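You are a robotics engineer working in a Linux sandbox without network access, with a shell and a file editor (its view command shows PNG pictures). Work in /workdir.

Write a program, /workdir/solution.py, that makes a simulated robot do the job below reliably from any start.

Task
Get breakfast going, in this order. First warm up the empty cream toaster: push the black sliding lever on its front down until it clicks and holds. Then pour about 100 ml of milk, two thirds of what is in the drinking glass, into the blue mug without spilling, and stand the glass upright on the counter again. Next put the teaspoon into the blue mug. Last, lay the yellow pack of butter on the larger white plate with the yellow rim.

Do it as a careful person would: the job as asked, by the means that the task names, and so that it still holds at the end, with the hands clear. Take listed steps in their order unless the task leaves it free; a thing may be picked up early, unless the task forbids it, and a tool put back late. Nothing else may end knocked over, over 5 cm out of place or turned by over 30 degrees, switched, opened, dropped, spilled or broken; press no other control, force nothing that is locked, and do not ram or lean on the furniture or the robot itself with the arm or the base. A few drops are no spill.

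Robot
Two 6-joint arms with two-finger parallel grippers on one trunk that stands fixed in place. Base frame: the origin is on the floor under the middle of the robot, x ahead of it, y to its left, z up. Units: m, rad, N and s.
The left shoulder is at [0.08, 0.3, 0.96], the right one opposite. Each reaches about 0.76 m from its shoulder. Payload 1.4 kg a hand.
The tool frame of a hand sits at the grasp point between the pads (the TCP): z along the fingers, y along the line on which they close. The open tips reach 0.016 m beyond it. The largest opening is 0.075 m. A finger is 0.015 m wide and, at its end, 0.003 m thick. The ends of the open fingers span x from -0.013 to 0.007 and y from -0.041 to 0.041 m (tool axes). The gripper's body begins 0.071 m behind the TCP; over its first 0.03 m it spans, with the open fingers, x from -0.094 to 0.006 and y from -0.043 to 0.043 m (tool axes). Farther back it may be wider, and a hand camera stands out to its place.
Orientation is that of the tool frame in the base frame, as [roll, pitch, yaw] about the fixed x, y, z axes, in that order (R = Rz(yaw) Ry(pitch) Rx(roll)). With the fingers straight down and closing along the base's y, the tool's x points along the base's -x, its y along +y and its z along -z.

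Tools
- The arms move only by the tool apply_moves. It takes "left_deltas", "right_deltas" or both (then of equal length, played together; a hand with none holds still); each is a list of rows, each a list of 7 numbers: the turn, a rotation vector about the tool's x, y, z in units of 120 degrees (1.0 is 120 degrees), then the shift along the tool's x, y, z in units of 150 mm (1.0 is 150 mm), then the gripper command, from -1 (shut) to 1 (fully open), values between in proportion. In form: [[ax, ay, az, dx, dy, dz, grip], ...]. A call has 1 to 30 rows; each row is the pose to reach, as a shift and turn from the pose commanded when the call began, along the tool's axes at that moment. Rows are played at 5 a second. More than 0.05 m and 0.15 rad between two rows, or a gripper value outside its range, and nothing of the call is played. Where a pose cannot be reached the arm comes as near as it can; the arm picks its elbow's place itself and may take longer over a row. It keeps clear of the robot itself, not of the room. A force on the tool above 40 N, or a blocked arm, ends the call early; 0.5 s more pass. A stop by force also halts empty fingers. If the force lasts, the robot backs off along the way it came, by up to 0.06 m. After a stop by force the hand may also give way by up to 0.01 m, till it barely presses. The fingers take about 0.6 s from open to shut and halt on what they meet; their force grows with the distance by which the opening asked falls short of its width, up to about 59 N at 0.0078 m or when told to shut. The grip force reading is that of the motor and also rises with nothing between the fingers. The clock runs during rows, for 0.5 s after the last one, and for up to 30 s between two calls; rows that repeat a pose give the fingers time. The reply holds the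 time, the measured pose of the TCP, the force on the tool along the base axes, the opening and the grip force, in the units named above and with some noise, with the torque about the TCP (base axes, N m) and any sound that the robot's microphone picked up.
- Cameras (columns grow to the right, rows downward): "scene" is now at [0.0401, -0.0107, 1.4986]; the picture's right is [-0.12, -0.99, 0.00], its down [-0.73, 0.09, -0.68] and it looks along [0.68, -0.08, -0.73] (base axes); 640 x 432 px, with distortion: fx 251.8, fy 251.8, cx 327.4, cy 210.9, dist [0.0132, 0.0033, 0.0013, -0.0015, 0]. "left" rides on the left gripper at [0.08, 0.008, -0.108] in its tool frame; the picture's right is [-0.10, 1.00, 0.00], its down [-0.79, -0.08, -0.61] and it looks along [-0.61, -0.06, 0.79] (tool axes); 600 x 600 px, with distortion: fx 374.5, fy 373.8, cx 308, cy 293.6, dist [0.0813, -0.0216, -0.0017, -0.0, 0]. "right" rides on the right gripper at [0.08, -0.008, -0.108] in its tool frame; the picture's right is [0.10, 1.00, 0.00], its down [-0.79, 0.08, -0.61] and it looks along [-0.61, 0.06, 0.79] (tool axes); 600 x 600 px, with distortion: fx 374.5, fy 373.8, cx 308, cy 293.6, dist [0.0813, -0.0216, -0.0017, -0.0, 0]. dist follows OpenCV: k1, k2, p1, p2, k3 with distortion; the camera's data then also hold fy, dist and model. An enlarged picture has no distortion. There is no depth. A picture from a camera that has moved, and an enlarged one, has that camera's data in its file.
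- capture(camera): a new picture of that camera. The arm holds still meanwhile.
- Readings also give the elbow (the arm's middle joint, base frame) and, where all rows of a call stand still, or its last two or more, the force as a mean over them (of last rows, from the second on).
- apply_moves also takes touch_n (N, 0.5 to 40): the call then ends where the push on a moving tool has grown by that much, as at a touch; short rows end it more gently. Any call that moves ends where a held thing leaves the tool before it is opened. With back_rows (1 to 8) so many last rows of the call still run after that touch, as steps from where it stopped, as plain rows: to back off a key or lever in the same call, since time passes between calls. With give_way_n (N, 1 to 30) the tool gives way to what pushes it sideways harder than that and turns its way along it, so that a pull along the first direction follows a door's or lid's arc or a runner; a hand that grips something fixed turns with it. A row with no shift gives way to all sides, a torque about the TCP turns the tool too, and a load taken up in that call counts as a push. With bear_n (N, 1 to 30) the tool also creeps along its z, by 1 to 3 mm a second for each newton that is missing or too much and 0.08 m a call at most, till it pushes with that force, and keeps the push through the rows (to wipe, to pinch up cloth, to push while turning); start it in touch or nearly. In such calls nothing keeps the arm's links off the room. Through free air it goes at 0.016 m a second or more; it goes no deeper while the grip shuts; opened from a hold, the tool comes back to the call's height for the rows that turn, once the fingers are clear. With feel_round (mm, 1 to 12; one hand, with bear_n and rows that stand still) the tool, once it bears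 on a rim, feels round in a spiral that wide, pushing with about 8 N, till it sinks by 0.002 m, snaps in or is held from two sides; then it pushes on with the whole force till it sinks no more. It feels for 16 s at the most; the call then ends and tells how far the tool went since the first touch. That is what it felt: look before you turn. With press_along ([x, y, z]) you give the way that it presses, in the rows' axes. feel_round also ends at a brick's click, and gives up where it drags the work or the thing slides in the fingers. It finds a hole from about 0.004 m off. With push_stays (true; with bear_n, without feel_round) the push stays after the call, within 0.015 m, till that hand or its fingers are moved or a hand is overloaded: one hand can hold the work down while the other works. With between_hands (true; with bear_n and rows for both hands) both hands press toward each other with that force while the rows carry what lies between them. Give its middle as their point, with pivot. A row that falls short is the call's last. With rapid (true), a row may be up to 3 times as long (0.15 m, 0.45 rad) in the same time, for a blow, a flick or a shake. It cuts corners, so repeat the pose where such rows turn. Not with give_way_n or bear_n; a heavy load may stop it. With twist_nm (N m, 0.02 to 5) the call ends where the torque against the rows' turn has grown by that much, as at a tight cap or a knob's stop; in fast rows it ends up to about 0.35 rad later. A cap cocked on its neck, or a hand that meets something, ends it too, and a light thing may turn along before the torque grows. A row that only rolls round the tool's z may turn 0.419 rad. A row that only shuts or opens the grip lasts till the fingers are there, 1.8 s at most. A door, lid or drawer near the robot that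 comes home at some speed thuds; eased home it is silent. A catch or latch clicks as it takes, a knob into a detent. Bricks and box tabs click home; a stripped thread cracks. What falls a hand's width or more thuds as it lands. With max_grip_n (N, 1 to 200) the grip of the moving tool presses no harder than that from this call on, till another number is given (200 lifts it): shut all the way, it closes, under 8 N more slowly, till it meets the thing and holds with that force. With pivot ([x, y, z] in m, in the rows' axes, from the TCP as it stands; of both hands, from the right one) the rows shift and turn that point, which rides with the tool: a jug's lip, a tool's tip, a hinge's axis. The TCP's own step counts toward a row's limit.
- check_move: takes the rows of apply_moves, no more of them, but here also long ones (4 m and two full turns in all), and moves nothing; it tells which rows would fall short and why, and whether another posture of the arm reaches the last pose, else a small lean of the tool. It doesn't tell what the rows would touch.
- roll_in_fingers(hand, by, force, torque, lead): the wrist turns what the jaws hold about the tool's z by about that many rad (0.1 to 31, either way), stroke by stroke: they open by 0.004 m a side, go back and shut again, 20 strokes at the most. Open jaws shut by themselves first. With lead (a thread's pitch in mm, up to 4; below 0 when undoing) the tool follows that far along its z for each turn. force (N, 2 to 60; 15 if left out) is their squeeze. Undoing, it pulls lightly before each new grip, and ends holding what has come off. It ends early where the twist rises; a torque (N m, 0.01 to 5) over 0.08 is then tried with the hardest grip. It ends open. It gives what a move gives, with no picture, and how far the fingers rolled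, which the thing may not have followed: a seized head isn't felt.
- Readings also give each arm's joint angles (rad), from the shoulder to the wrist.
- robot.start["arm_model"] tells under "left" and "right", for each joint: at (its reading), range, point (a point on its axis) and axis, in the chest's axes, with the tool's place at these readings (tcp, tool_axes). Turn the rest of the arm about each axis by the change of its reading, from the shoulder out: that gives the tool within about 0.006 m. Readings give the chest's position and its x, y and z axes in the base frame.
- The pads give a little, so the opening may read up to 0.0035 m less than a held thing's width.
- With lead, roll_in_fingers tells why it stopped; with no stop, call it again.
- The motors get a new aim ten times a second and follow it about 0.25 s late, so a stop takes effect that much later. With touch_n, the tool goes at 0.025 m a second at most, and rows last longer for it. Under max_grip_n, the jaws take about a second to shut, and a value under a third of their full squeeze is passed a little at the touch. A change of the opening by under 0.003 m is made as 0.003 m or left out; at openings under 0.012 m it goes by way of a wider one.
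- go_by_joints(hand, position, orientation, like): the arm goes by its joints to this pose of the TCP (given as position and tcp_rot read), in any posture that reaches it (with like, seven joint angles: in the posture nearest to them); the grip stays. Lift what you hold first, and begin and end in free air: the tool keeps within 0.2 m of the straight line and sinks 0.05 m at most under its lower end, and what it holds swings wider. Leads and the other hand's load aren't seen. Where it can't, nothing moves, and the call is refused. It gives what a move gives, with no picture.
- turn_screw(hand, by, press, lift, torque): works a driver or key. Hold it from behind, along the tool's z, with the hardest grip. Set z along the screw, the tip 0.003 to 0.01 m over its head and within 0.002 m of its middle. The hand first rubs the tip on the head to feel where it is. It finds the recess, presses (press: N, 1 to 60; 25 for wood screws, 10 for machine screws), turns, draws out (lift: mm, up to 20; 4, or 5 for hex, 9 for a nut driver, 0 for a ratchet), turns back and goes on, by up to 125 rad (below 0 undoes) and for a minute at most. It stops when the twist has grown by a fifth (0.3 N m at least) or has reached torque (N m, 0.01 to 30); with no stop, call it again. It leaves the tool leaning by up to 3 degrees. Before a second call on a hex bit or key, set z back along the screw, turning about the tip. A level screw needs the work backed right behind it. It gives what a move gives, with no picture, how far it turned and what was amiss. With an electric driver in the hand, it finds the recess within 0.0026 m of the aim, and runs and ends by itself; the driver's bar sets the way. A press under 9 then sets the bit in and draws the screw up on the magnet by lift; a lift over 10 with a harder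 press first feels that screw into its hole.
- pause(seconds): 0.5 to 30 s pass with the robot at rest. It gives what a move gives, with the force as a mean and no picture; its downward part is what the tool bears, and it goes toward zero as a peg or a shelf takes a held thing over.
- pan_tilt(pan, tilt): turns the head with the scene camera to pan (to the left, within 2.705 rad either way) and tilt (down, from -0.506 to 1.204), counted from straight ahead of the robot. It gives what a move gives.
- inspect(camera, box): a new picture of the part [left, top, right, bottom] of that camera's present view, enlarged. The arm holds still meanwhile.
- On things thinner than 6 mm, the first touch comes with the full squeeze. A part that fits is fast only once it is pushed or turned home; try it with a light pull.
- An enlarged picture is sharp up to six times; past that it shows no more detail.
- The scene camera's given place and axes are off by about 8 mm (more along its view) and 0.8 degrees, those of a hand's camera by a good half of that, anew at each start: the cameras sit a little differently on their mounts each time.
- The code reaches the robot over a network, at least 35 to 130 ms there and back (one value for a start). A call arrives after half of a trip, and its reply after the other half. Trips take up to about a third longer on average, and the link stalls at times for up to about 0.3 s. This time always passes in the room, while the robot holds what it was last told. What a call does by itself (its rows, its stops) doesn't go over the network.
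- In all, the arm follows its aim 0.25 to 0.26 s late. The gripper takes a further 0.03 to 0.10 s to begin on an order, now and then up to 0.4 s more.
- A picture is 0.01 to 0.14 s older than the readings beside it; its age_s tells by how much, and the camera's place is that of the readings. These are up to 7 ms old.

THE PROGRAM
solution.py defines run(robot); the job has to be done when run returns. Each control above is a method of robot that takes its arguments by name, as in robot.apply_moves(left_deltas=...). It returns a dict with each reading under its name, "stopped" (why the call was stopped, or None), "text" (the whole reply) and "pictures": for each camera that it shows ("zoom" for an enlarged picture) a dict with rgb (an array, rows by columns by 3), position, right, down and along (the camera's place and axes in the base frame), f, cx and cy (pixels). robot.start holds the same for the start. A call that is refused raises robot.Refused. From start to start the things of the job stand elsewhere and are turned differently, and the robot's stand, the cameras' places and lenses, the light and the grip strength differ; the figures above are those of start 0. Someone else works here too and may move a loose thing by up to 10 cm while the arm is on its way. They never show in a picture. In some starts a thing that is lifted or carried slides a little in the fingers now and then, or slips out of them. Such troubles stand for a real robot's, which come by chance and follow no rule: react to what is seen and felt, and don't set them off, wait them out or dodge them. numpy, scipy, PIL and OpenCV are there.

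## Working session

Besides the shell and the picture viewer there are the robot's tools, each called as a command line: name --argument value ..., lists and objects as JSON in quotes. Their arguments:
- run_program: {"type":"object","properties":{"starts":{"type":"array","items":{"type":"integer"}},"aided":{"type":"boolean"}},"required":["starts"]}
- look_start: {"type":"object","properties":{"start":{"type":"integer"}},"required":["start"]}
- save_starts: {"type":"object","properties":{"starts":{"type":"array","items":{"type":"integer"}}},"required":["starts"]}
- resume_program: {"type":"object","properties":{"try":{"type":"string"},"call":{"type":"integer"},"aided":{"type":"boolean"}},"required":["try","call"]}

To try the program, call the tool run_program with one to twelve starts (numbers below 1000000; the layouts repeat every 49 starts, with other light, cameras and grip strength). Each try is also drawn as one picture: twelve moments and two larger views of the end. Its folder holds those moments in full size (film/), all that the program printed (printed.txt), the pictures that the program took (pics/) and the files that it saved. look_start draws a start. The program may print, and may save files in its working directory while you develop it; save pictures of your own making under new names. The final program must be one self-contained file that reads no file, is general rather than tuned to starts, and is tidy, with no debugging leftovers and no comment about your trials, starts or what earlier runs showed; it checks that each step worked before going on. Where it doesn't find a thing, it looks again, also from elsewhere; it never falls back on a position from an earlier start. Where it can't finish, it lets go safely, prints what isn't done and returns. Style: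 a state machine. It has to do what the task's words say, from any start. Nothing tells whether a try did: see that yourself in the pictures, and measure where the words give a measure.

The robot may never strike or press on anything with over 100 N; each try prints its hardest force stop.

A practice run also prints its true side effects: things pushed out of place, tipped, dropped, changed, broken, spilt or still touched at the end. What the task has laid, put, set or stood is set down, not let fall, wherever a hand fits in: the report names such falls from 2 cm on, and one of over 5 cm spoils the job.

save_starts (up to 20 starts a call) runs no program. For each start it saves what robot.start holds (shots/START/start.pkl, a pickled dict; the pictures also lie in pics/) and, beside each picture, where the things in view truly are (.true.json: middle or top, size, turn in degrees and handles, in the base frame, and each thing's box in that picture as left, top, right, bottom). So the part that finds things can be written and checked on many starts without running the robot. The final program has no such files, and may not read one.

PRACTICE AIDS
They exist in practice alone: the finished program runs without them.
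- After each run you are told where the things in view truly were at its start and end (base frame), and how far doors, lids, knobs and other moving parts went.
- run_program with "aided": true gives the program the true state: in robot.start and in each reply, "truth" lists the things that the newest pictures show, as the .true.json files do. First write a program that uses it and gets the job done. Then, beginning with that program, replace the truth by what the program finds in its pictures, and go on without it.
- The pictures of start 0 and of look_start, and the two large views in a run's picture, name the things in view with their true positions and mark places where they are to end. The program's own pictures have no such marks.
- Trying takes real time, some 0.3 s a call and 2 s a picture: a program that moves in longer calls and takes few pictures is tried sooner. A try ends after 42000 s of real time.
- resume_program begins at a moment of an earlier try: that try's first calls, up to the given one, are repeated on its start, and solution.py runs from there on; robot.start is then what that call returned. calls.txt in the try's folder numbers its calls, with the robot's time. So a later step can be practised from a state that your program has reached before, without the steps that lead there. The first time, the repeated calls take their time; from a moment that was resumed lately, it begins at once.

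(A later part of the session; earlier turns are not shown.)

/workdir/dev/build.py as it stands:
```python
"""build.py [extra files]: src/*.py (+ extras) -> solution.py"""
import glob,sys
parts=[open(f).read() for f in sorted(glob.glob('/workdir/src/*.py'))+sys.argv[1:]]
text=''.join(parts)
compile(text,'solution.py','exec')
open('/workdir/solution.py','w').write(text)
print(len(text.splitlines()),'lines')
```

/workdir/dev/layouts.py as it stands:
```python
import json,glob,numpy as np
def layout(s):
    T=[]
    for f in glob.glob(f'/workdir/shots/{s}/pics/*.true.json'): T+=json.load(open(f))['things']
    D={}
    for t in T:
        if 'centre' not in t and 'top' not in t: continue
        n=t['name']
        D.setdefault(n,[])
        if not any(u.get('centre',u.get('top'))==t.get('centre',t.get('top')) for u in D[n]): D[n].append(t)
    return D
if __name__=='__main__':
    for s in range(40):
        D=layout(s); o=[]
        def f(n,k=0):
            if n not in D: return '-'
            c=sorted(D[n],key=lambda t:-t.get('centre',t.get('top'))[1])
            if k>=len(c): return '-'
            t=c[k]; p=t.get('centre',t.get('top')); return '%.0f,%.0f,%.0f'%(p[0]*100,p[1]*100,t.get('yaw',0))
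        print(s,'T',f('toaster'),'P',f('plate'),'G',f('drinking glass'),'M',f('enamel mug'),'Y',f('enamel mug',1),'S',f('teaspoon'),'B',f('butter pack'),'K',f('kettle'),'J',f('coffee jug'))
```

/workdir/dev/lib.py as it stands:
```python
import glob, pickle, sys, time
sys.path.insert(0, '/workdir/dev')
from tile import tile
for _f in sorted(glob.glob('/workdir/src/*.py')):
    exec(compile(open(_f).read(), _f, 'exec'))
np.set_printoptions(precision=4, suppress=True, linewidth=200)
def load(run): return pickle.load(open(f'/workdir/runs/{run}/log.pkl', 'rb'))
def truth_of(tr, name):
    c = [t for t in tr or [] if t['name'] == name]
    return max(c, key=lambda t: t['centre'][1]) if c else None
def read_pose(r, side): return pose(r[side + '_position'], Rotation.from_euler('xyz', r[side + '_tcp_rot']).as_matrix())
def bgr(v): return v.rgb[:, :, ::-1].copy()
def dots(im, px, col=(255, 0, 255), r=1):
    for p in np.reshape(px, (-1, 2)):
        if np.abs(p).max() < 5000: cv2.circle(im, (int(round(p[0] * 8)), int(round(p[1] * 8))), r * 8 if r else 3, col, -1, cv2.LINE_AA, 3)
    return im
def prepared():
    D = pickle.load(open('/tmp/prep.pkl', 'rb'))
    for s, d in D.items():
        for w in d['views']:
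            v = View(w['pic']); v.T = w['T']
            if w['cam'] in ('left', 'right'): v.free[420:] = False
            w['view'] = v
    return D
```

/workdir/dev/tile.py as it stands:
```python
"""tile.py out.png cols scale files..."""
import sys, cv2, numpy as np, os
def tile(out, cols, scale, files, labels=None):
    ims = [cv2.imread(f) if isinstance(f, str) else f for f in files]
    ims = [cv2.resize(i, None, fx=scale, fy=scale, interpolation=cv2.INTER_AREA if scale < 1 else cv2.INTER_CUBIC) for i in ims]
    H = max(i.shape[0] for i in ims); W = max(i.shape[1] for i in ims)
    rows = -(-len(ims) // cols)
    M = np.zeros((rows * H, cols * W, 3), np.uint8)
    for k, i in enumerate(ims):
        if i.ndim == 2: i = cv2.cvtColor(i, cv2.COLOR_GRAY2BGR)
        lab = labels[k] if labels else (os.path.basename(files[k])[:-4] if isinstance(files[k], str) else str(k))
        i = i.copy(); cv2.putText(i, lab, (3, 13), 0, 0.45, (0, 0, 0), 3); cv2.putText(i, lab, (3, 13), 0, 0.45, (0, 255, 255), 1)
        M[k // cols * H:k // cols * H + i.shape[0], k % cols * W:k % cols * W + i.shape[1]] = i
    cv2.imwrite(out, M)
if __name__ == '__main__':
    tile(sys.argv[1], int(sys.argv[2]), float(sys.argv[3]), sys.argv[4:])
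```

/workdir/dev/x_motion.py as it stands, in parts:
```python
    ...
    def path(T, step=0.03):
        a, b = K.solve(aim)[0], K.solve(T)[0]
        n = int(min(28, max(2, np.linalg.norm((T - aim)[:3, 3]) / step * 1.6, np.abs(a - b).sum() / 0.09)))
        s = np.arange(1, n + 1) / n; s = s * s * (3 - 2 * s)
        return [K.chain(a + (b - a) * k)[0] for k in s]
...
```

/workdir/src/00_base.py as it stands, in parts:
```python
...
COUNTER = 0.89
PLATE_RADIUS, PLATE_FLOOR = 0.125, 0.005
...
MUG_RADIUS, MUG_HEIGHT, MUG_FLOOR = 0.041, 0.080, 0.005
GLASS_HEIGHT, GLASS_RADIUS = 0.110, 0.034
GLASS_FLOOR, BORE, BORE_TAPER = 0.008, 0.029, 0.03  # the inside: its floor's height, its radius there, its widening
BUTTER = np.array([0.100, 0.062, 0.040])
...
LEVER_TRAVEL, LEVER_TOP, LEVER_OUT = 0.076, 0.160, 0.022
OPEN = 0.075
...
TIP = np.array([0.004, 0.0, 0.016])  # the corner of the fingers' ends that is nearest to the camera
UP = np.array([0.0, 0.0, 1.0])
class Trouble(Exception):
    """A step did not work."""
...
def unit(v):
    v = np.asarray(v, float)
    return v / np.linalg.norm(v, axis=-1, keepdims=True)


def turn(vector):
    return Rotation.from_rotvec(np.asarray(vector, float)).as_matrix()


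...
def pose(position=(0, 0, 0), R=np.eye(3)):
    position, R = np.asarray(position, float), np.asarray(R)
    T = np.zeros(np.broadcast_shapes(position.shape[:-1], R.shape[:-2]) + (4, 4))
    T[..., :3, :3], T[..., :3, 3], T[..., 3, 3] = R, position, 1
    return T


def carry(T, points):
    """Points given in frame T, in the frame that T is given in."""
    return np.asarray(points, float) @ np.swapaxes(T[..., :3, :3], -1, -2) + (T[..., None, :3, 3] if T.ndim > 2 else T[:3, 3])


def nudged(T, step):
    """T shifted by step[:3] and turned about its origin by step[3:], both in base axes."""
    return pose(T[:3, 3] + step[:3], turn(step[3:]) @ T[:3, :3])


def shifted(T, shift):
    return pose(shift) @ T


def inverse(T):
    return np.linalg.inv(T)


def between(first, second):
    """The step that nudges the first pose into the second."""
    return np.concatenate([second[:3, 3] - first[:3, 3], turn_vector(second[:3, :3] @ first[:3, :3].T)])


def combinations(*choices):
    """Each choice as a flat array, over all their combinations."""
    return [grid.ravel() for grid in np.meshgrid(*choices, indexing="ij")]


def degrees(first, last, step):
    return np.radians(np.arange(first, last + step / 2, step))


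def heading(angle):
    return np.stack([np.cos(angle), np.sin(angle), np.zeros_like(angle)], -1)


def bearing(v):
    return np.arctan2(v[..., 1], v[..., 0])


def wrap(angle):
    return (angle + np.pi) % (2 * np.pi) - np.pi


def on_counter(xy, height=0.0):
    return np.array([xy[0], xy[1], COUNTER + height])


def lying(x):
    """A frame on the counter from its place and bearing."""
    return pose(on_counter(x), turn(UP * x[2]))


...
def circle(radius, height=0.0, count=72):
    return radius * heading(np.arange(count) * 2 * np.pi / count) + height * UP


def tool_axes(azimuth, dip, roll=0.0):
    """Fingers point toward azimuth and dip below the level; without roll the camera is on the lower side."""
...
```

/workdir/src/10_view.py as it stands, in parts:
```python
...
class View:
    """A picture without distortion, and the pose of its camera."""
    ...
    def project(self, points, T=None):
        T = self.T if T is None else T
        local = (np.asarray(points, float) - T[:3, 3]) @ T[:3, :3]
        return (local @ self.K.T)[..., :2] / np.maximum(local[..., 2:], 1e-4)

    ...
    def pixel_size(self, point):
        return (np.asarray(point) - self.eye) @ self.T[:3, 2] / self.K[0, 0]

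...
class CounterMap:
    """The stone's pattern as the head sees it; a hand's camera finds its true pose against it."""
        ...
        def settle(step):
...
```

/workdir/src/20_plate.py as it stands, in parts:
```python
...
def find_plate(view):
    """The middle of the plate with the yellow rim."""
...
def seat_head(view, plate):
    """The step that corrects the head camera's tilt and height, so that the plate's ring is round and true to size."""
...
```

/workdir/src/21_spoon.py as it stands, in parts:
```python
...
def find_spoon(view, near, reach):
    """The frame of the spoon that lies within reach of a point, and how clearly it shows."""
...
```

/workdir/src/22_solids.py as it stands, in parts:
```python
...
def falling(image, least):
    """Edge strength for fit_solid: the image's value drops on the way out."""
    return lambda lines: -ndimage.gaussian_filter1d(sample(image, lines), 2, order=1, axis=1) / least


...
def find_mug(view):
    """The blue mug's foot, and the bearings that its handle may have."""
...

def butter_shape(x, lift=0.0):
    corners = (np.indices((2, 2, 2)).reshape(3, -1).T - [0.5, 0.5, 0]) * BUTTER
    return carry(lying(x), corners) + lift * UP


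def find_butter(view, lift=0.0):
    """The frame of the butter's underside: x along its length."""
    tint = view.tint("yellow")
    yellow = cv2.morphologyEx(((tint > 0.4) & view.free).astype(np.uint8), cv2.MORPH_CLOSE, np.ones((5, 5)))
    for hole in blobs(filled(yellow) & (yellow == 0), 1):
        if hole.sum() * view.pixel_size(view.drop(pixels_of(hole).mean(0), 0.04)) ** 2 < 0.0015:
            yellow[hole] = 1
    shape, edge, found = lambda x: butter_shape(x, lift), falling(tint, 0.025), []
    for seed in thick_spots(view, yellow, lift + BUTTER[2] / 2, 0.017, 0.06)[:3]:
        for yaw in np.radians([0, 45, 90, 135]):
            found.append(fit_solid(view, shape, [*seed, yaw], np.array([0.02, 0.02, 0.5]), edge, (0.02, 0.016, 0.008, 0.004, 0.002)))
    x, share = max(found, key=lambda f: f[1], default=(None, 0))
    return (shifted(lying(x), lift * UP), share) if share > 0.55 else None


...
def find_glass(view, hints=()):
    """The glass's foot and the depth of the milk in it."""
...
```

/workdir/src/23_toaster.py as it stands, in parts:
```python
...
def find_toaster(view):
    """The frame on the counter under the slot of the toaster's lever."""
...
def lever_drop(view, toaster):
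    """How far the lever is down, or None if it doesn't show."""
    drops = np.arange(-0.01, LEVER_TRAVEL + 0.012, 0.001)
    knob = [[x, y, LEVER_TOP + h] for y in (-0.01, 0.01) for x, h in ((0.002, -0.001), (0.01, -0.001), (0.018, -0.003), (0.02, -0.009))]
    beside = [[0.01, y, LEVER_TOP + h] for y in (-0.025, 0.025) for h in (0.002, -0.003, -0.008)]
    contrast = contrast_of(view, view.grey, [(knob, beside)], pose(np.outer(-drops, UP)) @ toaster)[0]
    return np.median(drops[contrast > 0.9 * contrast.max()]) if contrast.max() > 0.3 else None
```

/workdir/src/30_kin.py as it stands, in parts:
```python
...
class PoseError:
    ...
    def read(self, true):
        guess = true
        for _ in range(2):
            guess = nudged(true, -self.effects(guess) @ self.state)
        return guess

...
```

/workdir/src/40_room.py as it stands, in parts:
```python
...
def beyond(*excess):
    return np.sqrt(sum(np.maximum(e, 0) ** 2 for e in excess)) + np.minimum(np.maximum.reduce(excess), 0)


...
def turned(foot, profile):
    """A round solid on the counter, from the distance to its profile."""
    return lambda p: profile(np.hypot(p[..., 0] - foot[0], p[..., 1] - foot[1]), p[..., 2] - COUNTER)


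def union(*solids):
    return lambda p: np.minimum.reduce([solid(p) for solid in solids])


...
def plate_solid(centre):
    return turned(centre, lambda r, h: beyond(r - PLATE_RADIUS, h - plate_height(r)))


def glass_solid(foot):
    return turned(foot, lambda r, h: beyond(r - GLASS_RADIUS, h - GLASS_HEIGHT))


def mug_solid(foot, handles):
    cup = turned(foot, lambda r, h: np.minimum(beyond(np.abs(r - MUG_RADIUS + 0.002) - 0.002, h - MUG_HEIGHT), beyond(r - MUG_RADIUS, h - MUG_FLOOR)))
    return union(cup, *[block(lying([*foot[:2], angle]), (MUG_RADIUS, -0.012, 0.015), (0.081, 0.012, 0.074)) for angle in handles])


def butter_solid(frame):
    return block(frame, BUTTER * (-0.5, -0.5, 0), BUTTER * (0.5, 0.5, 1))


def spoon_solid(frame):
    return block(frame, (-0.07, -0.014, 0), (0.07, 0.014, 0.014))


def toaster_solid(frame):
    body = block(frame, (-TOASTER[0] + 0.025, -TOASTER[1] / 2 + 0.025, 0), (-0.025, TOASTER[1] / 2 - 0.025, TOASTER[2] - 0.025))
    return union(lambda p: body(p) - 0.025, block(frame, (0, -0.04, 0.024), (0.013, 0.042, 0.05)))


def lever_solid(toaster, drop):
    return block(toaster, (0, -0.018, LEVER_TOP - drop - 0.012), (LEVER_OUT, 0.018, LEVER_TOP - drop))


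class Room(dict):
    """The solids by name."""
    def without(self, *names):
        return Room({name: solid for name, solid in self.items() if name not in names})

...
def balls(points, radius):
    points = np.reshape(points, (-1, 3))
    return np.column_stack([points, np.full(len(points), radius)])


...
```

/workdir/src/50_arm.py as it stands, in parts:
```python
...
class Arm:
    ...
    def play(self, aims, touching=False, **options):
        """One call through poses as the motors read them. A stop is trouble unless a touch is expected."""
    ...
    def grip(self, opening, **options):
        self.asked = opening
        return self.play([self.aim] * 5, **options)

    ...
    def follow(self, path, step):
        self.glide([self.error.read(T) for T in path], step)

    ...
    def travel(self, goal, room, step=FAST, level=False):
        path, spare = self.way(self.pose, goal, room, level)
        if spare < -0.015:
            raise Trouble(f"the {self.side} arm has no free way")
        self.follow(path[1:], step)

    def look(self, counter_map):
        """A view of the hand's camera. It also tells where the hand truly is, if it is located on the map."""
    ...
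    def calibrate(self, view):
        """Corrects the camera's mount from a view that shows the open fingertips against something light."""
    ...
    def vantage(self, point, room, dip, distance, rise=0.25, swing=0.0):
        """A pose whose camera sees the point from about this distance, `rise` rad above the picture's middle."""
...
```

View /tmp/a.png

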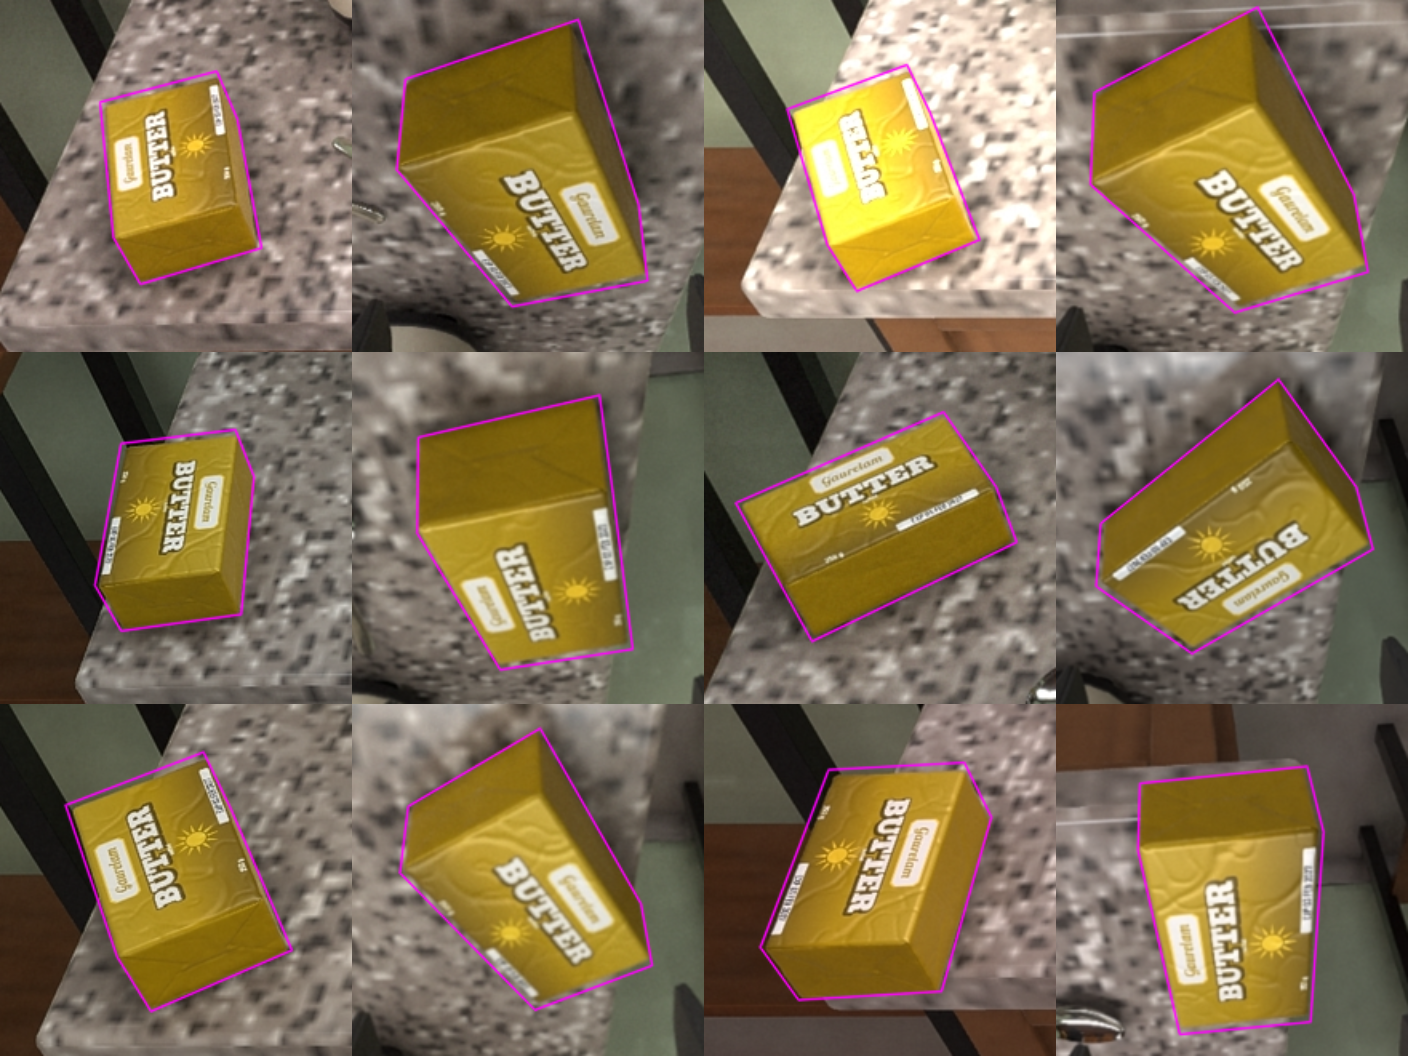

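```bash
cd /workdir; python3 - <<'E'
p='/workdir/src/22_solids.py'; s=open(p).read()
a=s.index("def butter_shape"); b=s.index("def find_butter")
s=s[:a]+'''def butter_points(rounding=0.004):
    """The pack's rounded corners in the frame of its underside."""
    signs, ways = np.column_stack(combinations(*[[-1, 1]] * 3)), unit(np.column_stack(combinations(*[[0, 1]] * 3))[1:-1])
    return (signs[:, None] * (BUTTER / 2 - rounding + (rounding - 0.0003) * ways)).reshape(-1, 3) + BUTTER[2] / 2 * UP


'''+s[b:]
s=s.replace("shape, edge, found = lambda x: butter_shape(x, lift), falling(tint, 0.025), []","corners = butter_points() + lift * UP\n    shape, edge, found = lambda x: carry(lying(x), corners), falling(tint, 0.025), []")
open(p,'w').write(s)
E
cat > /tmp/t8.py <<'E'
import sys; sys.path.insert(0,'/workdir/dev')
from lib import *
D=prepared()
for s,d in D.items():
    o=[]; tiles=[w for w in d['views'] if w['tag']=='tile']; t0=time.time()
    def err(w,name,p):
        t=truth_of(w['truth'],name) or truth_of(d['views'][0]['truth'],name); return t,'%.0f,%.0f'%tuple((p-np.array(t['centre'])-d['offset'])[:2]*1000)
    for w in [tiles[0]]+[w for w in d['views'] if w['tag'].startswith('butter')]:
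        f=find_butter(w['view'])
        if f is None: o.append('B none'); continue
        t,e=err(w,'butter pack',f[0][:3,3]); o.append('B %s %.0f (%.2f)'%(e,np.degrees(wrap(2*bearing(f[0][:3,0])-2*np.radians(t['yaw']))/2),f[1]))
    for w in [tiles[0]]+[w for w in d['views'] if 'spoon' in w['tag']]:
        t=truth_of(w['truth'],'teaspoon') or truth_of(d['views'][0]['truth'],'teaspoon')
        f=find_spoon(w['view'],np.array(t['centre']),0.1); t,e=err(w,'teaspoon',f[0][:3,3]); o.append('S %s %.0f (%.2f)'%(e,np.degrees(wrap(bearing(f[0][:3,0])-np.radians(t['yaw']))),f[1]))
    print(s,' | '.join(o),'%.1fs'%(time.time()-t0))
E
python3 /tmp/t8.py
```

```text
0 B -3,-3 1 (1.00) | B -3,-3 1 (0.93) | B -4,-3 1 (0.93) | S -89,-122 26 (0.34) | S -2,-2 1 (0.52) | S -3,-3 1 (0.46) | S -2,-4 0 (0.38) 1.1s
1 B 1,-2 -1 (0.94) | B 1,-3 -1 (0.90) | B 1,-3 -1 (0.92) | S 2,-2 -0 (0.44) | S 1,-2 -0 (0.58) | S 1,-2 -0 (0.58) | S 1,-2 -1 (0.45) 1.0s
4 B -4,-4 1 (0.86) | B -5,-4 1 (0.94) | B -5,-4 1 (0.94) | S -2,-3 1 (0.37) | S -2,-3 1 (0.62) | S -1,-2 1 (0.39) | S 66,-22 9 (0.23) 1.0s
51 B 0,-3 -1 (1.00) | B 0,-3 -0 (1.00) | B -0,-2 0 (0.88) | S 0,-2 -0 (0.47) | S 1,-1 -0 (0.56) | S 0,-2 -1 (0.54) | S 1,-1 -0 (0.46) 1.1s
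52 B -0,-2 1 (0.94) | B 0,-3 -0 (0.89) | B 0,-3 -0 (0.90) | S 0,-2 -0 (0.56) | S 0,-2 -0 (0.66) | S 0,-3 -1 (0.55) | S 1,-1 -0 (0.51) 1.1s
54 B 1,-4 -0 (0.80) | B 1,-3 -0 (0.89) | B 1,-3 -0 (0.92) | S 1,-2 -1 (0.49) | S 0,-2 -0 (0.64) | S 1,-1 -1 (0.56) | S 1,-2 -1 (0.64) 1.2s
56 B -6,-5 1 (1.00) | B -6,-4 1 (1.00) | B -6,-4 1 (0.97) | S -1,-3 0 (0.53) | S -2,-3 1 (0.68) | S -1,-3 1 (0.41) | S -1,-3 1 (0.48) 1.0s
62 B -2,-3 0 (0.91) | B -3,-3 0 (0.89) | B -3,-3 0 (0.92) | S 1,-2 -1 (0.46) | S -0,-2 -0 (0.56) | S 1,-3 -0 (0.49) | S 2,-2 0 (0.46) 1.0s
63 B -0,-3 0 (0.89) | B -1,-3 0 (0.99) | B -1,-3 0 (0.93) | S 1,-3 1 (0.35) | S 1,-3 0 (0.52) | S 2,-4 1 (0.47) | S 1,-3 -0 (0.48) 1.4s
73 B -0,-3 -0 (0.99) | B -1,-3 -1 (0.82) | B -1,-3 -1 (0.89) | S 2,-0 -0 (0.49) | S 1,-1 -0 (0.56) | S 1,-1 -1 (0.54) | S 1,-2 -2 (0.56) 1.3s
74 B -2,-4 -0 (0.88) | B -2,-3 -0 (0.91) | B -2,-3 -0 (0.92) | S 0,-2 -0 (0.51) | S 0,-1 -0 (0.66) | S 0,-2 0 (0.45) | S 1,-1 -0 (0.46) 1.0s
```

```bash
cd /workdir; cat > src/60_plans.py <<'E'


# ---------------------------------------------------------------- plans
def backed(T, distance):
    """The poses drawn back along their fingers."""
    return T @ pose((0, 0, -distance))


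def cheapest(cost, what):
    if not np.isfinite(cost).any():
        raise Trouble(f"there is no way to {what}")
    return int(np.argmin(cost))


def risk(arm, stages, room, opening, wanted, least, load=None):
    """For rows of poses: the cost of coming near the room or the end of the reach, without limit where they won't do."""
    slack = np.minimum.reduce([arm.kinematics.slack(T) for T in stages])
    cost, able = np.full(len(slack), np.inf), np.flatnonzero(slack > 0.006)
    for T in stages:
        if len(able):
            clear = arm.gap(T[able], room, opening, load)
            cost[able] = np.maximum(np.where(np.isinf(cost[able]), 0, cost[able]), np.maximum(1 - clear / wanted, 0) ** 2)
            cost[able[clear < least]] = np.inf
            able = able[clear >= least]
    return cost + 0.5 * np.clip(1 - slack / 0.025, 0, 1) ** 2


def plan_press(arm, toaster, room):
    """The pose of the shut hand whose fingertips rest on the raised lever."""
    swings, dips = combinations(degrees(-20, 20, 5), degrees(15, 45, 2.5))
    R = tool_axes(bearing(-toaster[:3, 0]) + swings, dips)
    poses = pose(carry(toaster, (0.012, 0, LEVER_TOP)) - R @ TIP, R)
    stages = [shifted(poses, height * UP) for height in (0.012, -LEVER_TRAVEL)]
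    cost = risk(arm, stages, room.without("toaster", "lever"), 0, 0.03, 0.005)
    return poses[cheapest(cost + 0.5 * np.abs(swings) + np.abs(dips - 0.6), "reach the lever")]


def glass_contents():
    """Even cells of the glass's inside, in the frame of its foot, and their volumes in ml."""
    x, y, h = combinations(np.linspace(-1, 1, 41), np.linspace(-1, 1, 41), np.arange(0.0005, GLASS_HEIGHT - GLASS_FLOOR, 0.001))
    bore, inside = BORE + BORE_TAPER * h, np.hypot(x, y) <= 1
    return np.column_stack([x * bore, y * bore, h + GLASS_FLOOR])[inside], 1e3 * (0.05 * bore[inside]) ** 2


def milk_volume(depth):
    return 1e6 * np.pi * depth * (BORE ** 2 + BORE * BORE_TAPER * depth + (BORE_TAPER * depth) ** 2 / 3)


def tilt_keeping(volume):
    """The tilt at which so many ml stand level with the glass's lip."""
    cells, volumes = glass_contents()
    tilts, lip = degrees(0, 90, 2), np.array([BORE + BORE_TAPER * (GLASS_HEIGHT - GLASS_FLOOR), 0, GLASS_HEIGHT])
    kept = [volumes[(cells - lip) @ (-np.sin(tilt), 0, np.cos(tilt)) < 0].sum() for tilt in tilts]
    return np.interp(-volume, -np.array(kept), tilts)


def glass_balls():
    rings = [circle(GLASS_RADIUS, height, 12) for height in (0, GLASS_HEIGHT)]
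    return np.vstack([balls(rings, 0), balls(np.outer([0.034, 0.055, 0.076], UP), GLASS_RADIUS)])


def held(shape, frame):
    return np.column_stack([carry(frame, shape[:, :3]), shape[:, 3]])


def pouring(mug, toward, spin, tilt, brim):
    """The glass's frame, spun about its axis and tilted toward a bearing, with its lip over the mug from the tilt `brim` on."""
    toward, spin = np.broadcast_arrays(toward, spin)
    early = np.clip(brim - 0.1, 0.5, 1.1)
    height = np.interp(tilt, [0, early, early + 0.35], [0.055, (0.029 + 0.011 / np.cos(early)) / np.tan(early), 0.024])
    ahead = min(-0.012, height * np.tan(tilt) - MUG_RADIUS - 0.011 / np.cos(tilt))
    R = turn(np.multiply.outer(toward, UP)) @ turn([0, tilt, 0])
    lip = mug + ahead * heading(toward) + (MUG_HEIGHT + height) * UP
    return pose(lip - R @ (GLASS_RADIUS, 0, GLASS_HEIGHT), R @ turn(np.multiply.outer(spin, UP)))


def plan_pour(arm, grasp, mug, room, brim, last):
    """The bearing to pour toward, the glass's spin and their cost, for a hand at `grasp` in the glass's frame."""
    toward, aside = combinations(degrees(-180, 170, 10), np.concatenate([degrees(-100, -30, 10), degrees(30, 100, 10)]))
    spin = aside - bearing(grasp[:3, 2])
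    glasses = [pouring(mug, toward, spin, tilt, brim) for tilt in (last + 0.05, brim, brim / 2, 0)]
    stream = turned(mug, lambda r, h: beyond(r - 0.018, h - MUG_HEIGHT - 0.025))
    cost = risk(arm, [glass @ grasp for glass in glasses], Room(room, stream=stream), 2 * GLASS_RADIUS, 0.025, 0.006)
    able = np.flatnonzero(np.isfinite(cost))
    for glass in glasses if len(able) else []:
        cost[able] += np.where(gap(glass[able], glass_balls(), room) > 0.007, 0, np.inf)
        cost[able] += np.maximum(1 - gap(glass[able], glass_balls(), room.without("mug", "counter")) / 0.03, 0) ** 2
    cost += 0.1 * np.abs(wrap(toward + aside - bearing(mug - arm.kinematics.base)))
    best = np.argmin(cost)
    return toward[best], spin[best], cost[best]


def plan_glass_grasp(arm, foot, mug, room, brim, last):
    """The hand's pose round the glass, chosen so that it can also pour."""
    options, swings = [], degrees(-80, 80, 5)
    for height, dip in zip(*combinations([0.055, 0.067], degrees(22, 46, 6))):
        R = tool_axes(bearing(foot - arm.kinematics.base) + swings, dip)
        poses = pose(foot + height * UP - 0.002 * R[..., 2], R)
        stages = [poses, backed(poses, 0.03), backed(poses, 0.06), shifted(poses, 0.03 * UP)]
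        cost = risk(arm, stages, room, OPEN, 0.02, 0.004) + 0.2 * np.abs(swings)
        best = np.argmin(cost)
        if np.isfinite(cost[best]):
            pour = plan_pour(arm, shifted(poses[best], -foot), mug, room, brim, last)[2]
            options.append((cost[best] + pour + 0.5 * dip + 4 * height, poses[best]))
    return options[cheapest(np.array([cost for cost, _ in options]), "take the glass and pour")][1]
E
cat > src/70_job.py <<'E'


# ---------------------------------------------------------------- the job
class Job:
    """A state machine: each state is a method that returns the next one."""

    STRIP = [on_counter((0.58, y), 0.03) for y in (0.27, -0.03, -0.36, -0.62)]

    def __init__(self, robot):
        self.robot = robot
        self.left, self.right = Arm(robot, "left"), Arm(robot, "right")
        self.room = Room(counter=lambda p: p[..., 2] - COUNTER)
        self.head, self.head_error, self.map = None, np.zeros(6), None

    def zoom(self, point, half=0.25):
        """The head's enlarged view of so many metres to either side of a point."""
        (column, row), width = self.head.project(point), half / self.head.pixel_size(point)
        box = np.clip([column - width, row - 0.675 * width, column + width, row + 0.675 * width], 0, self.head.free.shape[::-1] * 2)
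        view = View(self.robot.inspect(camera="scene", box=[int(edge) for edge in box])["pictures"]["zoom"])
        view.T = nudged(view.T, self.head_error)
        return view

    def park_pose(self, arm):
        side = np.sign(arm.kinematics.base[1])
        return pose((0.24, 0.52 * side, 1.0), tool_axes(0.9 * side, 1.3))

    def park(self, arm):
        if np.linalg.norm(between(arm.pose, self.park_pose(arm))[:3]) > 0.04:
            arm.travel(self.park_pose(arm), self.room)

    def locate(self, arm):
        view = arm.look(self.map)
        return view if view.located else None

    def ready(self, arm):
        """Calibrates a hand's camera with the fingertips in front of the plate."""
        arm.grip(OPEN)
        for distance, swing in ((0.25, 0), (0.23, 0.3), (0.27, -0.3)):
            if not arm.calibrated:
                arm.travel(arm.vantage(self.plate + PLATE_FLOOR * UP, self.room, 1.2, distance, 0.1, swing), self.room)
                arm.calibrate(arm.look(self.map))

    def note_mug(self, found):
        self.mug, self.handles = found
        self.room["mug"] = mug_solid(*found)

    def note_glass(self, found):
        self.glass, self.depth = found[:2]
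        self.room["glass"] = glass_solid(self.glass)

    def survey(self):
        for arm in (self.left, self.right):
            arm.go(shifted(arm.pose, (-0.1, 0, 0.015)), arm.FAST)
            arm.go(self.park_pose(arm), arm.FAST)
        self.robot.pan_tilt(pan=0.0, tilt=0.82)
        self.head = View(self.robot.capture(camera="scene")["pictures"]["scene"])
        tiles = [self.zoom(point) for point in self.STRIP]
        self.head_error = seat_head(tiles[1], find_plate(tiles[1]))
        for tile in tiles:
            tile.T = nudged(tile.T, self.head_error)
        self.map, self.plate = CounterMap(tiles), find_plate(tiles[1])
        self.toaster = find_toaster(tiles[0])
        self.note_mug(find_mug(tiles[2]))
        self.note_glass(find_glass(tiles[2]))
        self.butter = find_butter(tiles[0])[0]
        self.spoon = find_spoon(tiles[0], self.STRIP[0], 0.2)[0]
        self.room.update(plate=plate_solid(self.plate), toaster=toaster_solid(self.toaster), lever=lever_solid(self.toaster, 0),
                         butter=butter_solid(self.butter), spoon=spoon_solid(self.spoon))
        self.room["clutter"] = self.room.clutter(self.map)
        return self.press_lever

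    def press_lever(self):
        arm = self.left
        self.ready(arm)
        arm.grip(0)
        touch = plan_press(arm, self.toaster, self.room)
        out = self.toaster[:3, 0]
        arm.travel(shifted(touch, 0.045 * out + 0.005 * UP), self.room)
        view = arm.look(self.map)
        arm.go(shifted(touch, 0.012 * UP), arm.STEADY, 0.002)
        view = arm.look(self.map)
        arm.settle(shifted(touch, 0.01 * UP), 0.002)
        for _ in range(12):
            sunk = touch[2, 3] - arm.pose[2, 3]
            miss = between(arm.pose, shifted(touch, -(sunk + min(0.02, LEVER_TRAVEL + 0.01 - sunk)) * UP))
            reply = arm.play([nudged(arm.aim, share * miss) for share in (0.25, 0.5, 0.75, 1, 1)], touching=True)
            print(np.round(between(touch, arm.pose) * 1000), np.round(between(arm.read, arm.aim) * 1000), arm.force, reply["stopped"], [k for k in reply if "sound" in k])
            arm.look(self.map)
            print('    ', np.round(between(touch, arm.pose) * 1000))
            if "click" in reply["text"] or reply["stopped"] or arm.force[2] > 30:
                print(reply["text"][-300:])
                break
        arm.go(shifted(touch, (arm.pose[2, 3] - touch[2, 3] + 0.012) * UP), arm.STEADY)
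        arm.go(shifted(arm.pose, 0.05 * out + 0.01 * UP), arm.STEADY)
        print(lever_drop(arm.look(self.map), self.toaster))
        self.room["lever"] = lever_solid(self.toaster, LEVER_TRAVEL)
        self.park(arm)
        print(lever_drop(self.zoom(carry(self.toaster, (0, 0, 0.1)), 0.18), self.toaster))
        return self.take_glass

    def take_glass(self):
        arm = self.right
        self.ready(arm)
        volume = milk_volume(self.depth)
        brim, last = tilt_keeping(volume), tilt_keeping(volume / 3)
        room = self.room.without("glass")
        grasp = shifted(plan_glass_grasp(arm, self.glass, self.mug, room, brim, last), -self.glass)
        print("glass", self.glass, self.depth, volume, np.degrees([brim, last]), grasp[:3, 2:].T.round(3))
        arm.travel(backed(shifted(grasp, self.glass), 0.11), self.room)
        for back in (0.055, 0):
            view = arm.look(self.map)
            found = find_glass(view, [(self.glass, self.depth)])
            print(view.located, found)
            self.note_glass(found)
            arm.go(backed(shifted(grasp, self.glass), 0.055), arm.STEADY, 0.0015)
        arm.go(shifted(grasp, self.glass), arm.SLOW)
        arm.look(self.map)
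        arm.grip(0, max_grip_n=45)
        print("opening", arm.opening, between(shifted(grasp, self.glass), arm.pose))
        grasp = shifted(arm.pose, -self.glass)
        arm.look(self.map)
        home = arm.pose
        arm.go(shifted(arm.pose, 0.03 * UP), arm.SLOW)
        arm.look(self.map)
        arm.load = held(glass_balls(), inverse(grasp))
        toward, spin, cost = plan_pour(arm, grasp, self.mug, room, brim, last)
        print("pour", np.degrees([toward, spin]), cost)
        at = lambda tilt: pouring(self.mug, toward, spin, tilt, brim) @ grasp
        arm.travel(at(0), room, arm.STEADY, level=True)
        arm.look(self.map)
        for goal in np.radians([64, 68, 72]):
            arm.follow([at(t) for t in np.linspace(0, brim - 0.12, 12)], arm.STEADY)
            view = arm.look(self.map)
            print("located", view.located, between(at(brim - 0.12), arm.pose).round(3))
            arm.follow([at(t) for t in np.linspace(brim - 0.12, goal, 8)], 0.003)
            view = arm.look(self.map)
            self.zoom(self.mug + 0.08 * UP, 0.15)
            self.robot.pause(seconds=2)
            print("located", view.located, between(at(goal), arm.pose).round(3), np.degrees(np.arccos((arm.pose @ inverse(grasp))[2, 2])))
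            arm.follow([at(t) for t in np.linspace(goal, 0, 16)], arm.STEADY)
            arm.look(self.map)
        arm.travel(shifted(home, 0.02 * UP), room, arm.STEADY, level=True)
        arm.look(self.map)
        arm.go(shifted(home, -0.003 * UP), arm.SLOW)
        arm.grip(OPEN)
        arm.load = None
        arm.go(backed(home, 0.07), arm.SLOW)
        self.park(arm)
        print(find_glass(self.zoom(self.glass, 0.15)))
        return None


def run(robot):
    state = Job(robot).survey
    while state:
        state = state()
E
cat > dev/x_rec.py <<'E'


import pickle as _pk, traceback as _tb
np.set_printoptions(precision=4, suppress=True, linewidth=200)
_LOG = []
class _Rec:
    def __init__(s, robot): s._r = robot; s.start = robot.start; s.Refused = robot.Refused; s.n = 0; s.truth = None
    def __getattr__(s, name):
        f = getattr(s._r, name)
        def call(**kw):
            r = f(**kw); s.n += 1
            s.truth = r.get('truth') or s.truth
            if r.get('stopped'): print('  [%d stopped: %s]' % (s.n, r['stopped']))
            for line in r['text'].splitlines():
                if 'sound' in line.lower() or 'heard' in line.lower(): print('  [%d %s]' % (s.n, line))
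            return r
        return call
def _keep(cls, name, cam):
    f = getattr(cls, name)
    def g(self, *a, **k):
        v = f(self, *a, **k)
        e = dict(cam=cam(self), view=v, n=self.robot.n, truth=self.robot.truth, by=_tb.extract_stack()[-2].name)
        if cls is Arm: e.update(pose=self.pose, read=self.read, mount=self.mount, opening=self.opening)
        _LOG.append(e)
        return v
    setattr(cls, name, g)
_keep(Arm, 'look', lambda s: s.side); _keep(Job, 'zoom', lambda s: 'zoom')
_run = run
def run(robot):
    try: _run(_Rec(robot))
    except Exception: _tb.print_exc(file=__import__('sys').stdout)
    for e in _LOG:
        v = e.pop('view'); e.update(rgb=v.rgb, K=v.K, T=v.T, free=np.packbits(v.free), located=getattr(v, 'located', None))
    _pk.dump(_LOG, open('log.pkl', 'wb'))
E
cat >> dev/lib.py <<'E'
def views(run):
    import os
    if not os.path.isdir('/workdir/runs/'+run): run=os.path.basename(sorted(glob.glob('/workdir/runs/*_start'+run))[-1])
    L=load(run)
    for e in L:
        v=View.__new__(View); v.rgb,v.K,v.T,v.located=e['rgb'],e['K'],e['T'],e['located']
        v.free=np.unpackbits(e['free'])[:v.rgb.shape[0]*v.rgb.shape[1]].reshape(v.rgb.shape[:2])>0
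        v.grey=cv2.cvtColor(v.rgb,cv2.COLOR_RGB2GRAY).astype(np.float32); e['view']=v
    return L
E
cat > dev/see.py <<'E'
"""see.py run|start cols scale [indices]: montage of a recorded run's views -> /tmp/a.png (hand views turned upright)"""
from lib import *
L=views(sys.argv[1]); idx=eval(sys.argv[4]) if len(sys.argv)>4 else range(len(L))
idx=[i for i in idx if -len(L)<=i<len(L)]
ims=[bgr(L[i]['view']) if L[i]['cam']=='zoom' else bgr(L[i]['view'])[:470][::-1,::-1].copy() for i in idx]
tile('/tmp/a.png',int(sys.argv[2]),float(sys.argv[3]),ims,['%d c%d %s %s'%(i,L[i]['n'],L[i]['by'],{True:'',False:'LOST',None:''}[L[i]['located']]) for i in idx]); print(len(L),'views')
E
cat > /tmp/t9.py <<'E'
import sys; sys.path.insert(0,'/workdir/dev')
from lib import *
from layouts import layout
import types
def world(s):
    D=layout(s); st=pickle.load(open(f'/workdir/shots/{s}/start.pkl','rb')); rb=types.SimpleNamespace(start=st)
    top=lambda n: max(D[n],key=lambda t:t['centre'][1])
    off={0:np.zeros(3)}; 
    plate=on_counter(top('plate')['centre']); m=top('enamel mug'); yaw=np.radians(m['yaw']); mug=on_counter(m['centre'])-0.0195*heading(yaw)
    glass=on_counter(top('drinking glass')['centre']); b=top('butter pack'); sp=top('teaspoon')
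    k=plate-on_counter((0.58,-0.02)) if s!=8 else np.zeros(3)
    toaster=lying([0.657+k[0],0.1875+k[1],np.radians(186)])
    butter=lying([*b['centre'][:2],np.radians(b['yaw'])]); spoon=lying([*sp['centre'][:2],np.radians(sp['yaw'])])
    cyl=lambda c,R,H: turned(np.array(c)+k[:2],lambda r,h: beyond(r-R,h-H))
    room=Room(counter=lambda p:p[...,2]-COUNTER,plate=plate_solid(plate),toaster=toaster_solid(toaster),lever=lever_solid(toaster,LEVER_TRAVEL),mug=mug_solid(mug,[yaw]),glass=glass_solid(glass),butter=butter_solid(butter),spoon=spoon_solid(spoon),
      clutter=union(cyl((0.814,-0.136),0.1,0.22),cyl((0.74,-0.5),0.095,0.3),cyl((0.555,-0.63),0.05,0.08)))
    return types.SimpleNamespace(left=Arm(rb,'left'),right=Arm(rb,'right'),room=room,plate=plate,mug=mug,glass=glass,toaster=toaster,butter=butter,spoon=spoon)
if __name__=='__main__':
  vol=milk_volume(0.055); brim,last=tilt_keeping(vol),tilt_keeping(vol/3); print(vol,np.degrees([brim,last]))
  for s in range(40):
    w=world(s); t0=time.time(); o=[]
    T=plan_press(w.left,w.toaster,w.room); o.append('press dip %.0f'%np.degrees(np.arcsin(-T[2,2])))
    try:
        room=w.room.without('glass'); G=plan_glass_grasp(w.right,w.glass,w.mug,room,brim,last); g=shifted(G,-w.glass)
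        tw,sp,c=plan_pour(w.right,g,w.mug,room,brim,last)
        o.append('grasp az %.0f dip %.0f h %.3f gap %.3f | toward %.0f aside %.0f cost %.2f'%(np.degrees(bearing(G[:3,2])),np.degrees(np.arcsin(-G[2,2])),g[2,3],w.right.gap(G,room,OPEN),np.degrees(tw),np.degrees(wrap(sp+bearing(g[:3,2]))),c))
    except Trouble as e: o.append(str(e))
    print(s,*o,'%.1fs'%(time.time()-t0))
E
cp /tmp/t9.py dev/world.py; python3 /tmp/t9.py
```

```text
153.73905940120312 [56.272  73.9182]
0 press dip 35 grasp az 10 dip 28 h 0.068 gap 0.024 | toward -80 aside 30 cost 0.19 0.2s
1 press dip 35 grasp az 6 dip 28 h 0.068 gap 0.025 | toward -90 aside 30 cost 0.19 0.2s
2 press dip 35 grasp az 12 dip 28 h 0.068 gap 0.025 | toward -70 aside 30 cost 0.16 0.3s
3 press dip 35 grasp az 10 dip 28 h 0.068 gap 0.025 | toward 50 aside -30 cost 0.17 0.2s
4 press dip 30 grasp az 5 dip 28 h 0.068 gap 0.025 | toward 70 aside -30 cost 0.23 0.2s
5 press dip 35 grasp az 5 dip 34 h 0.056 gap 0.027 | toward 70 aside -30 cost 0.18 0.2s
6 press dip 35 grasp az 3 dip 28 h 0.068 gap 0.019 | toward -80 aside 30 cost 0.19 0.2s
7 press dip 25 grasp az 5 dip 28 h 0.068 gap 0.025 | toward 70 aside -60 cost 0.60 0.1s
8 press dip 35 grasp az -1 dip 34 h 0.056 gap 0.029 | toward -100 aside 30 cost 0.19 0.2s
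9 press dip 30 grasp az 6 dip 28 h 0.068 gap 0.025 | toward -100 aside 30 cost 0.22 0.2s
10 press dip 25 grasp az -4 dip 28 h 0.068 gap 0.025 | toward 60 aside -40 cost 0.35 0.2s
11 press dip 30 grasp az -1 dip 34 h 0.056 gap 0.026 | toward 50 aside -30 cost 0.17 0.2s
12 press dip 35 grasp az 11 dip 28 h 0.068 gap 0.025 | toward 80 aside -30 cost 0.21 0.2s
13 press dip 35 grasp az -16 dip 40 h 0.068 gap 0.014 | toward -60 aside 30 cost 0.18 0.2s
14 press dip 28 grasp az 5 dip 28 h 0.068 gap 0.021 | toward 80 aside -30 cost 0.19 0.2s
15 press dip 30 grasp az 5 dip 28 h 0.056 gap 0.013 | toward -100 aside 30 cost 0.26 0.2s
16 press dip 25 grasp az 11 dip 28 h 0.068 gap 0.025 | toward -70 aside 60 cost 0.86 0.2s
17 press dip 35 grasp az 18 dip 28 h 0.068 gap 0.025 | toward -90 aside 30 cost 0.22 0.2s
18 press dip 35 grasp az -10 dip 40 h 0.068 gap 0.018 | toward -60 aside 30 cost 0.18 0.2s
19 press dip 25 grasp az 9 dip 28 h 0.068 gap 0.025 | toward -90 aside 40 cost 0.35 0.2s
20 press dip 35 grasp az 5 dip 28 h 0.068 gap 0.018 | toward 60 aside -30 cost 0.17 0.2s
21 press dip 35 grasp az 10 dip 28 h 0.068 gap 0.025 | toward -90 aside 40 cost 0.34 0.2s
22 press dip 35 grasp az 6 dip 28 h 0.068 gap 0.025 | toward -70 aside 30 cost 0.16 0.3s
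23 press dip 35 grasp az 12 dip 28 h 0.068 gap 0.025 | toward 40 aside -30 cost 0.16 0.3s
24 press dip 28 grasp az 6 dip 28 h 0.068 gap 0.025 | toward -80 aside 60 cost 0.61 0.1s
25 press dip 35 grasp az 16 dip 28 h 0.068 gap 0.025 | toward -80 aside 30 cost 0.18 0.2s
26 press dip 35 grasp az 10 dip 28 h 0.068 gap 0.025 | toward -70 aside 30 cost 0.16 0.2s
27 press dip 35 grasp az 17 dip 28 h 0.068 gap 0.025 | toward -70 aside 30 cost 0.16 0.3s
28 press dip 35 grasp az 12 dip 34 h 0.056 gap 0.025 | toward -70 aside 30 cost 0.16 0.3s
29 press dip 35 grasp az 16 dip 28 h 0.068 gap 0.025 | toward -70 aside 30 cost 0.16 0.3s
30 press dip 28 grasp az 16 dip 34 h 0.056 gap 0.029 | toward 70 aside -30 cost 0.18 0.2s
31 press dip 35 grasp az 9 dip 34 h 0.056 gap 0.029 | toward 50 aside -30 cost 0.16 0.3s
32 press dip 35 grasp az 10 dip 28 h 0.068 gap 0.025 | toward 80 aside -30 cost 0.27 0.2s
33 press dip 35 grasp az 8 dip 34 h 0.056 gap 0.029 | toward -80 aside 30 cost 0.18 0.2s
34 press dip 25 grasp az 10 dip 34 h 0.056 gap 0.029 | toward 60 aside -30 cost 0.18 0.2s
35 press dip 30 grasp az -9 dip 28 h 0.068 gap 0.021 | toward -70 aside 30 cost 0.16 0.3s
36 press dip 35 grasp az 15 dip 34 h 0.056 gap 0.029 | toward 60 aside -30 cost 0.16 0.3s
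37 press dip 28 grasp az 3 dip 28 h 0.068 gap 0.020 | toward 60 aside -30 cost 0.16 0.3s
38 press dip 35 grasp az 11 dip 28 h 0.068 gap 0.025 | toward -80 aside 30 cost 0.17 0.3s
39 press dip 35 grasp az 11 dip 28 h 0.068 gap 0.025 | toward -100 aside 30 cost 0.20 0.3s
```

```bash
cd /workdir; python3 dev/build.py dev/x_rec.py
```

```text
1280 lines
```

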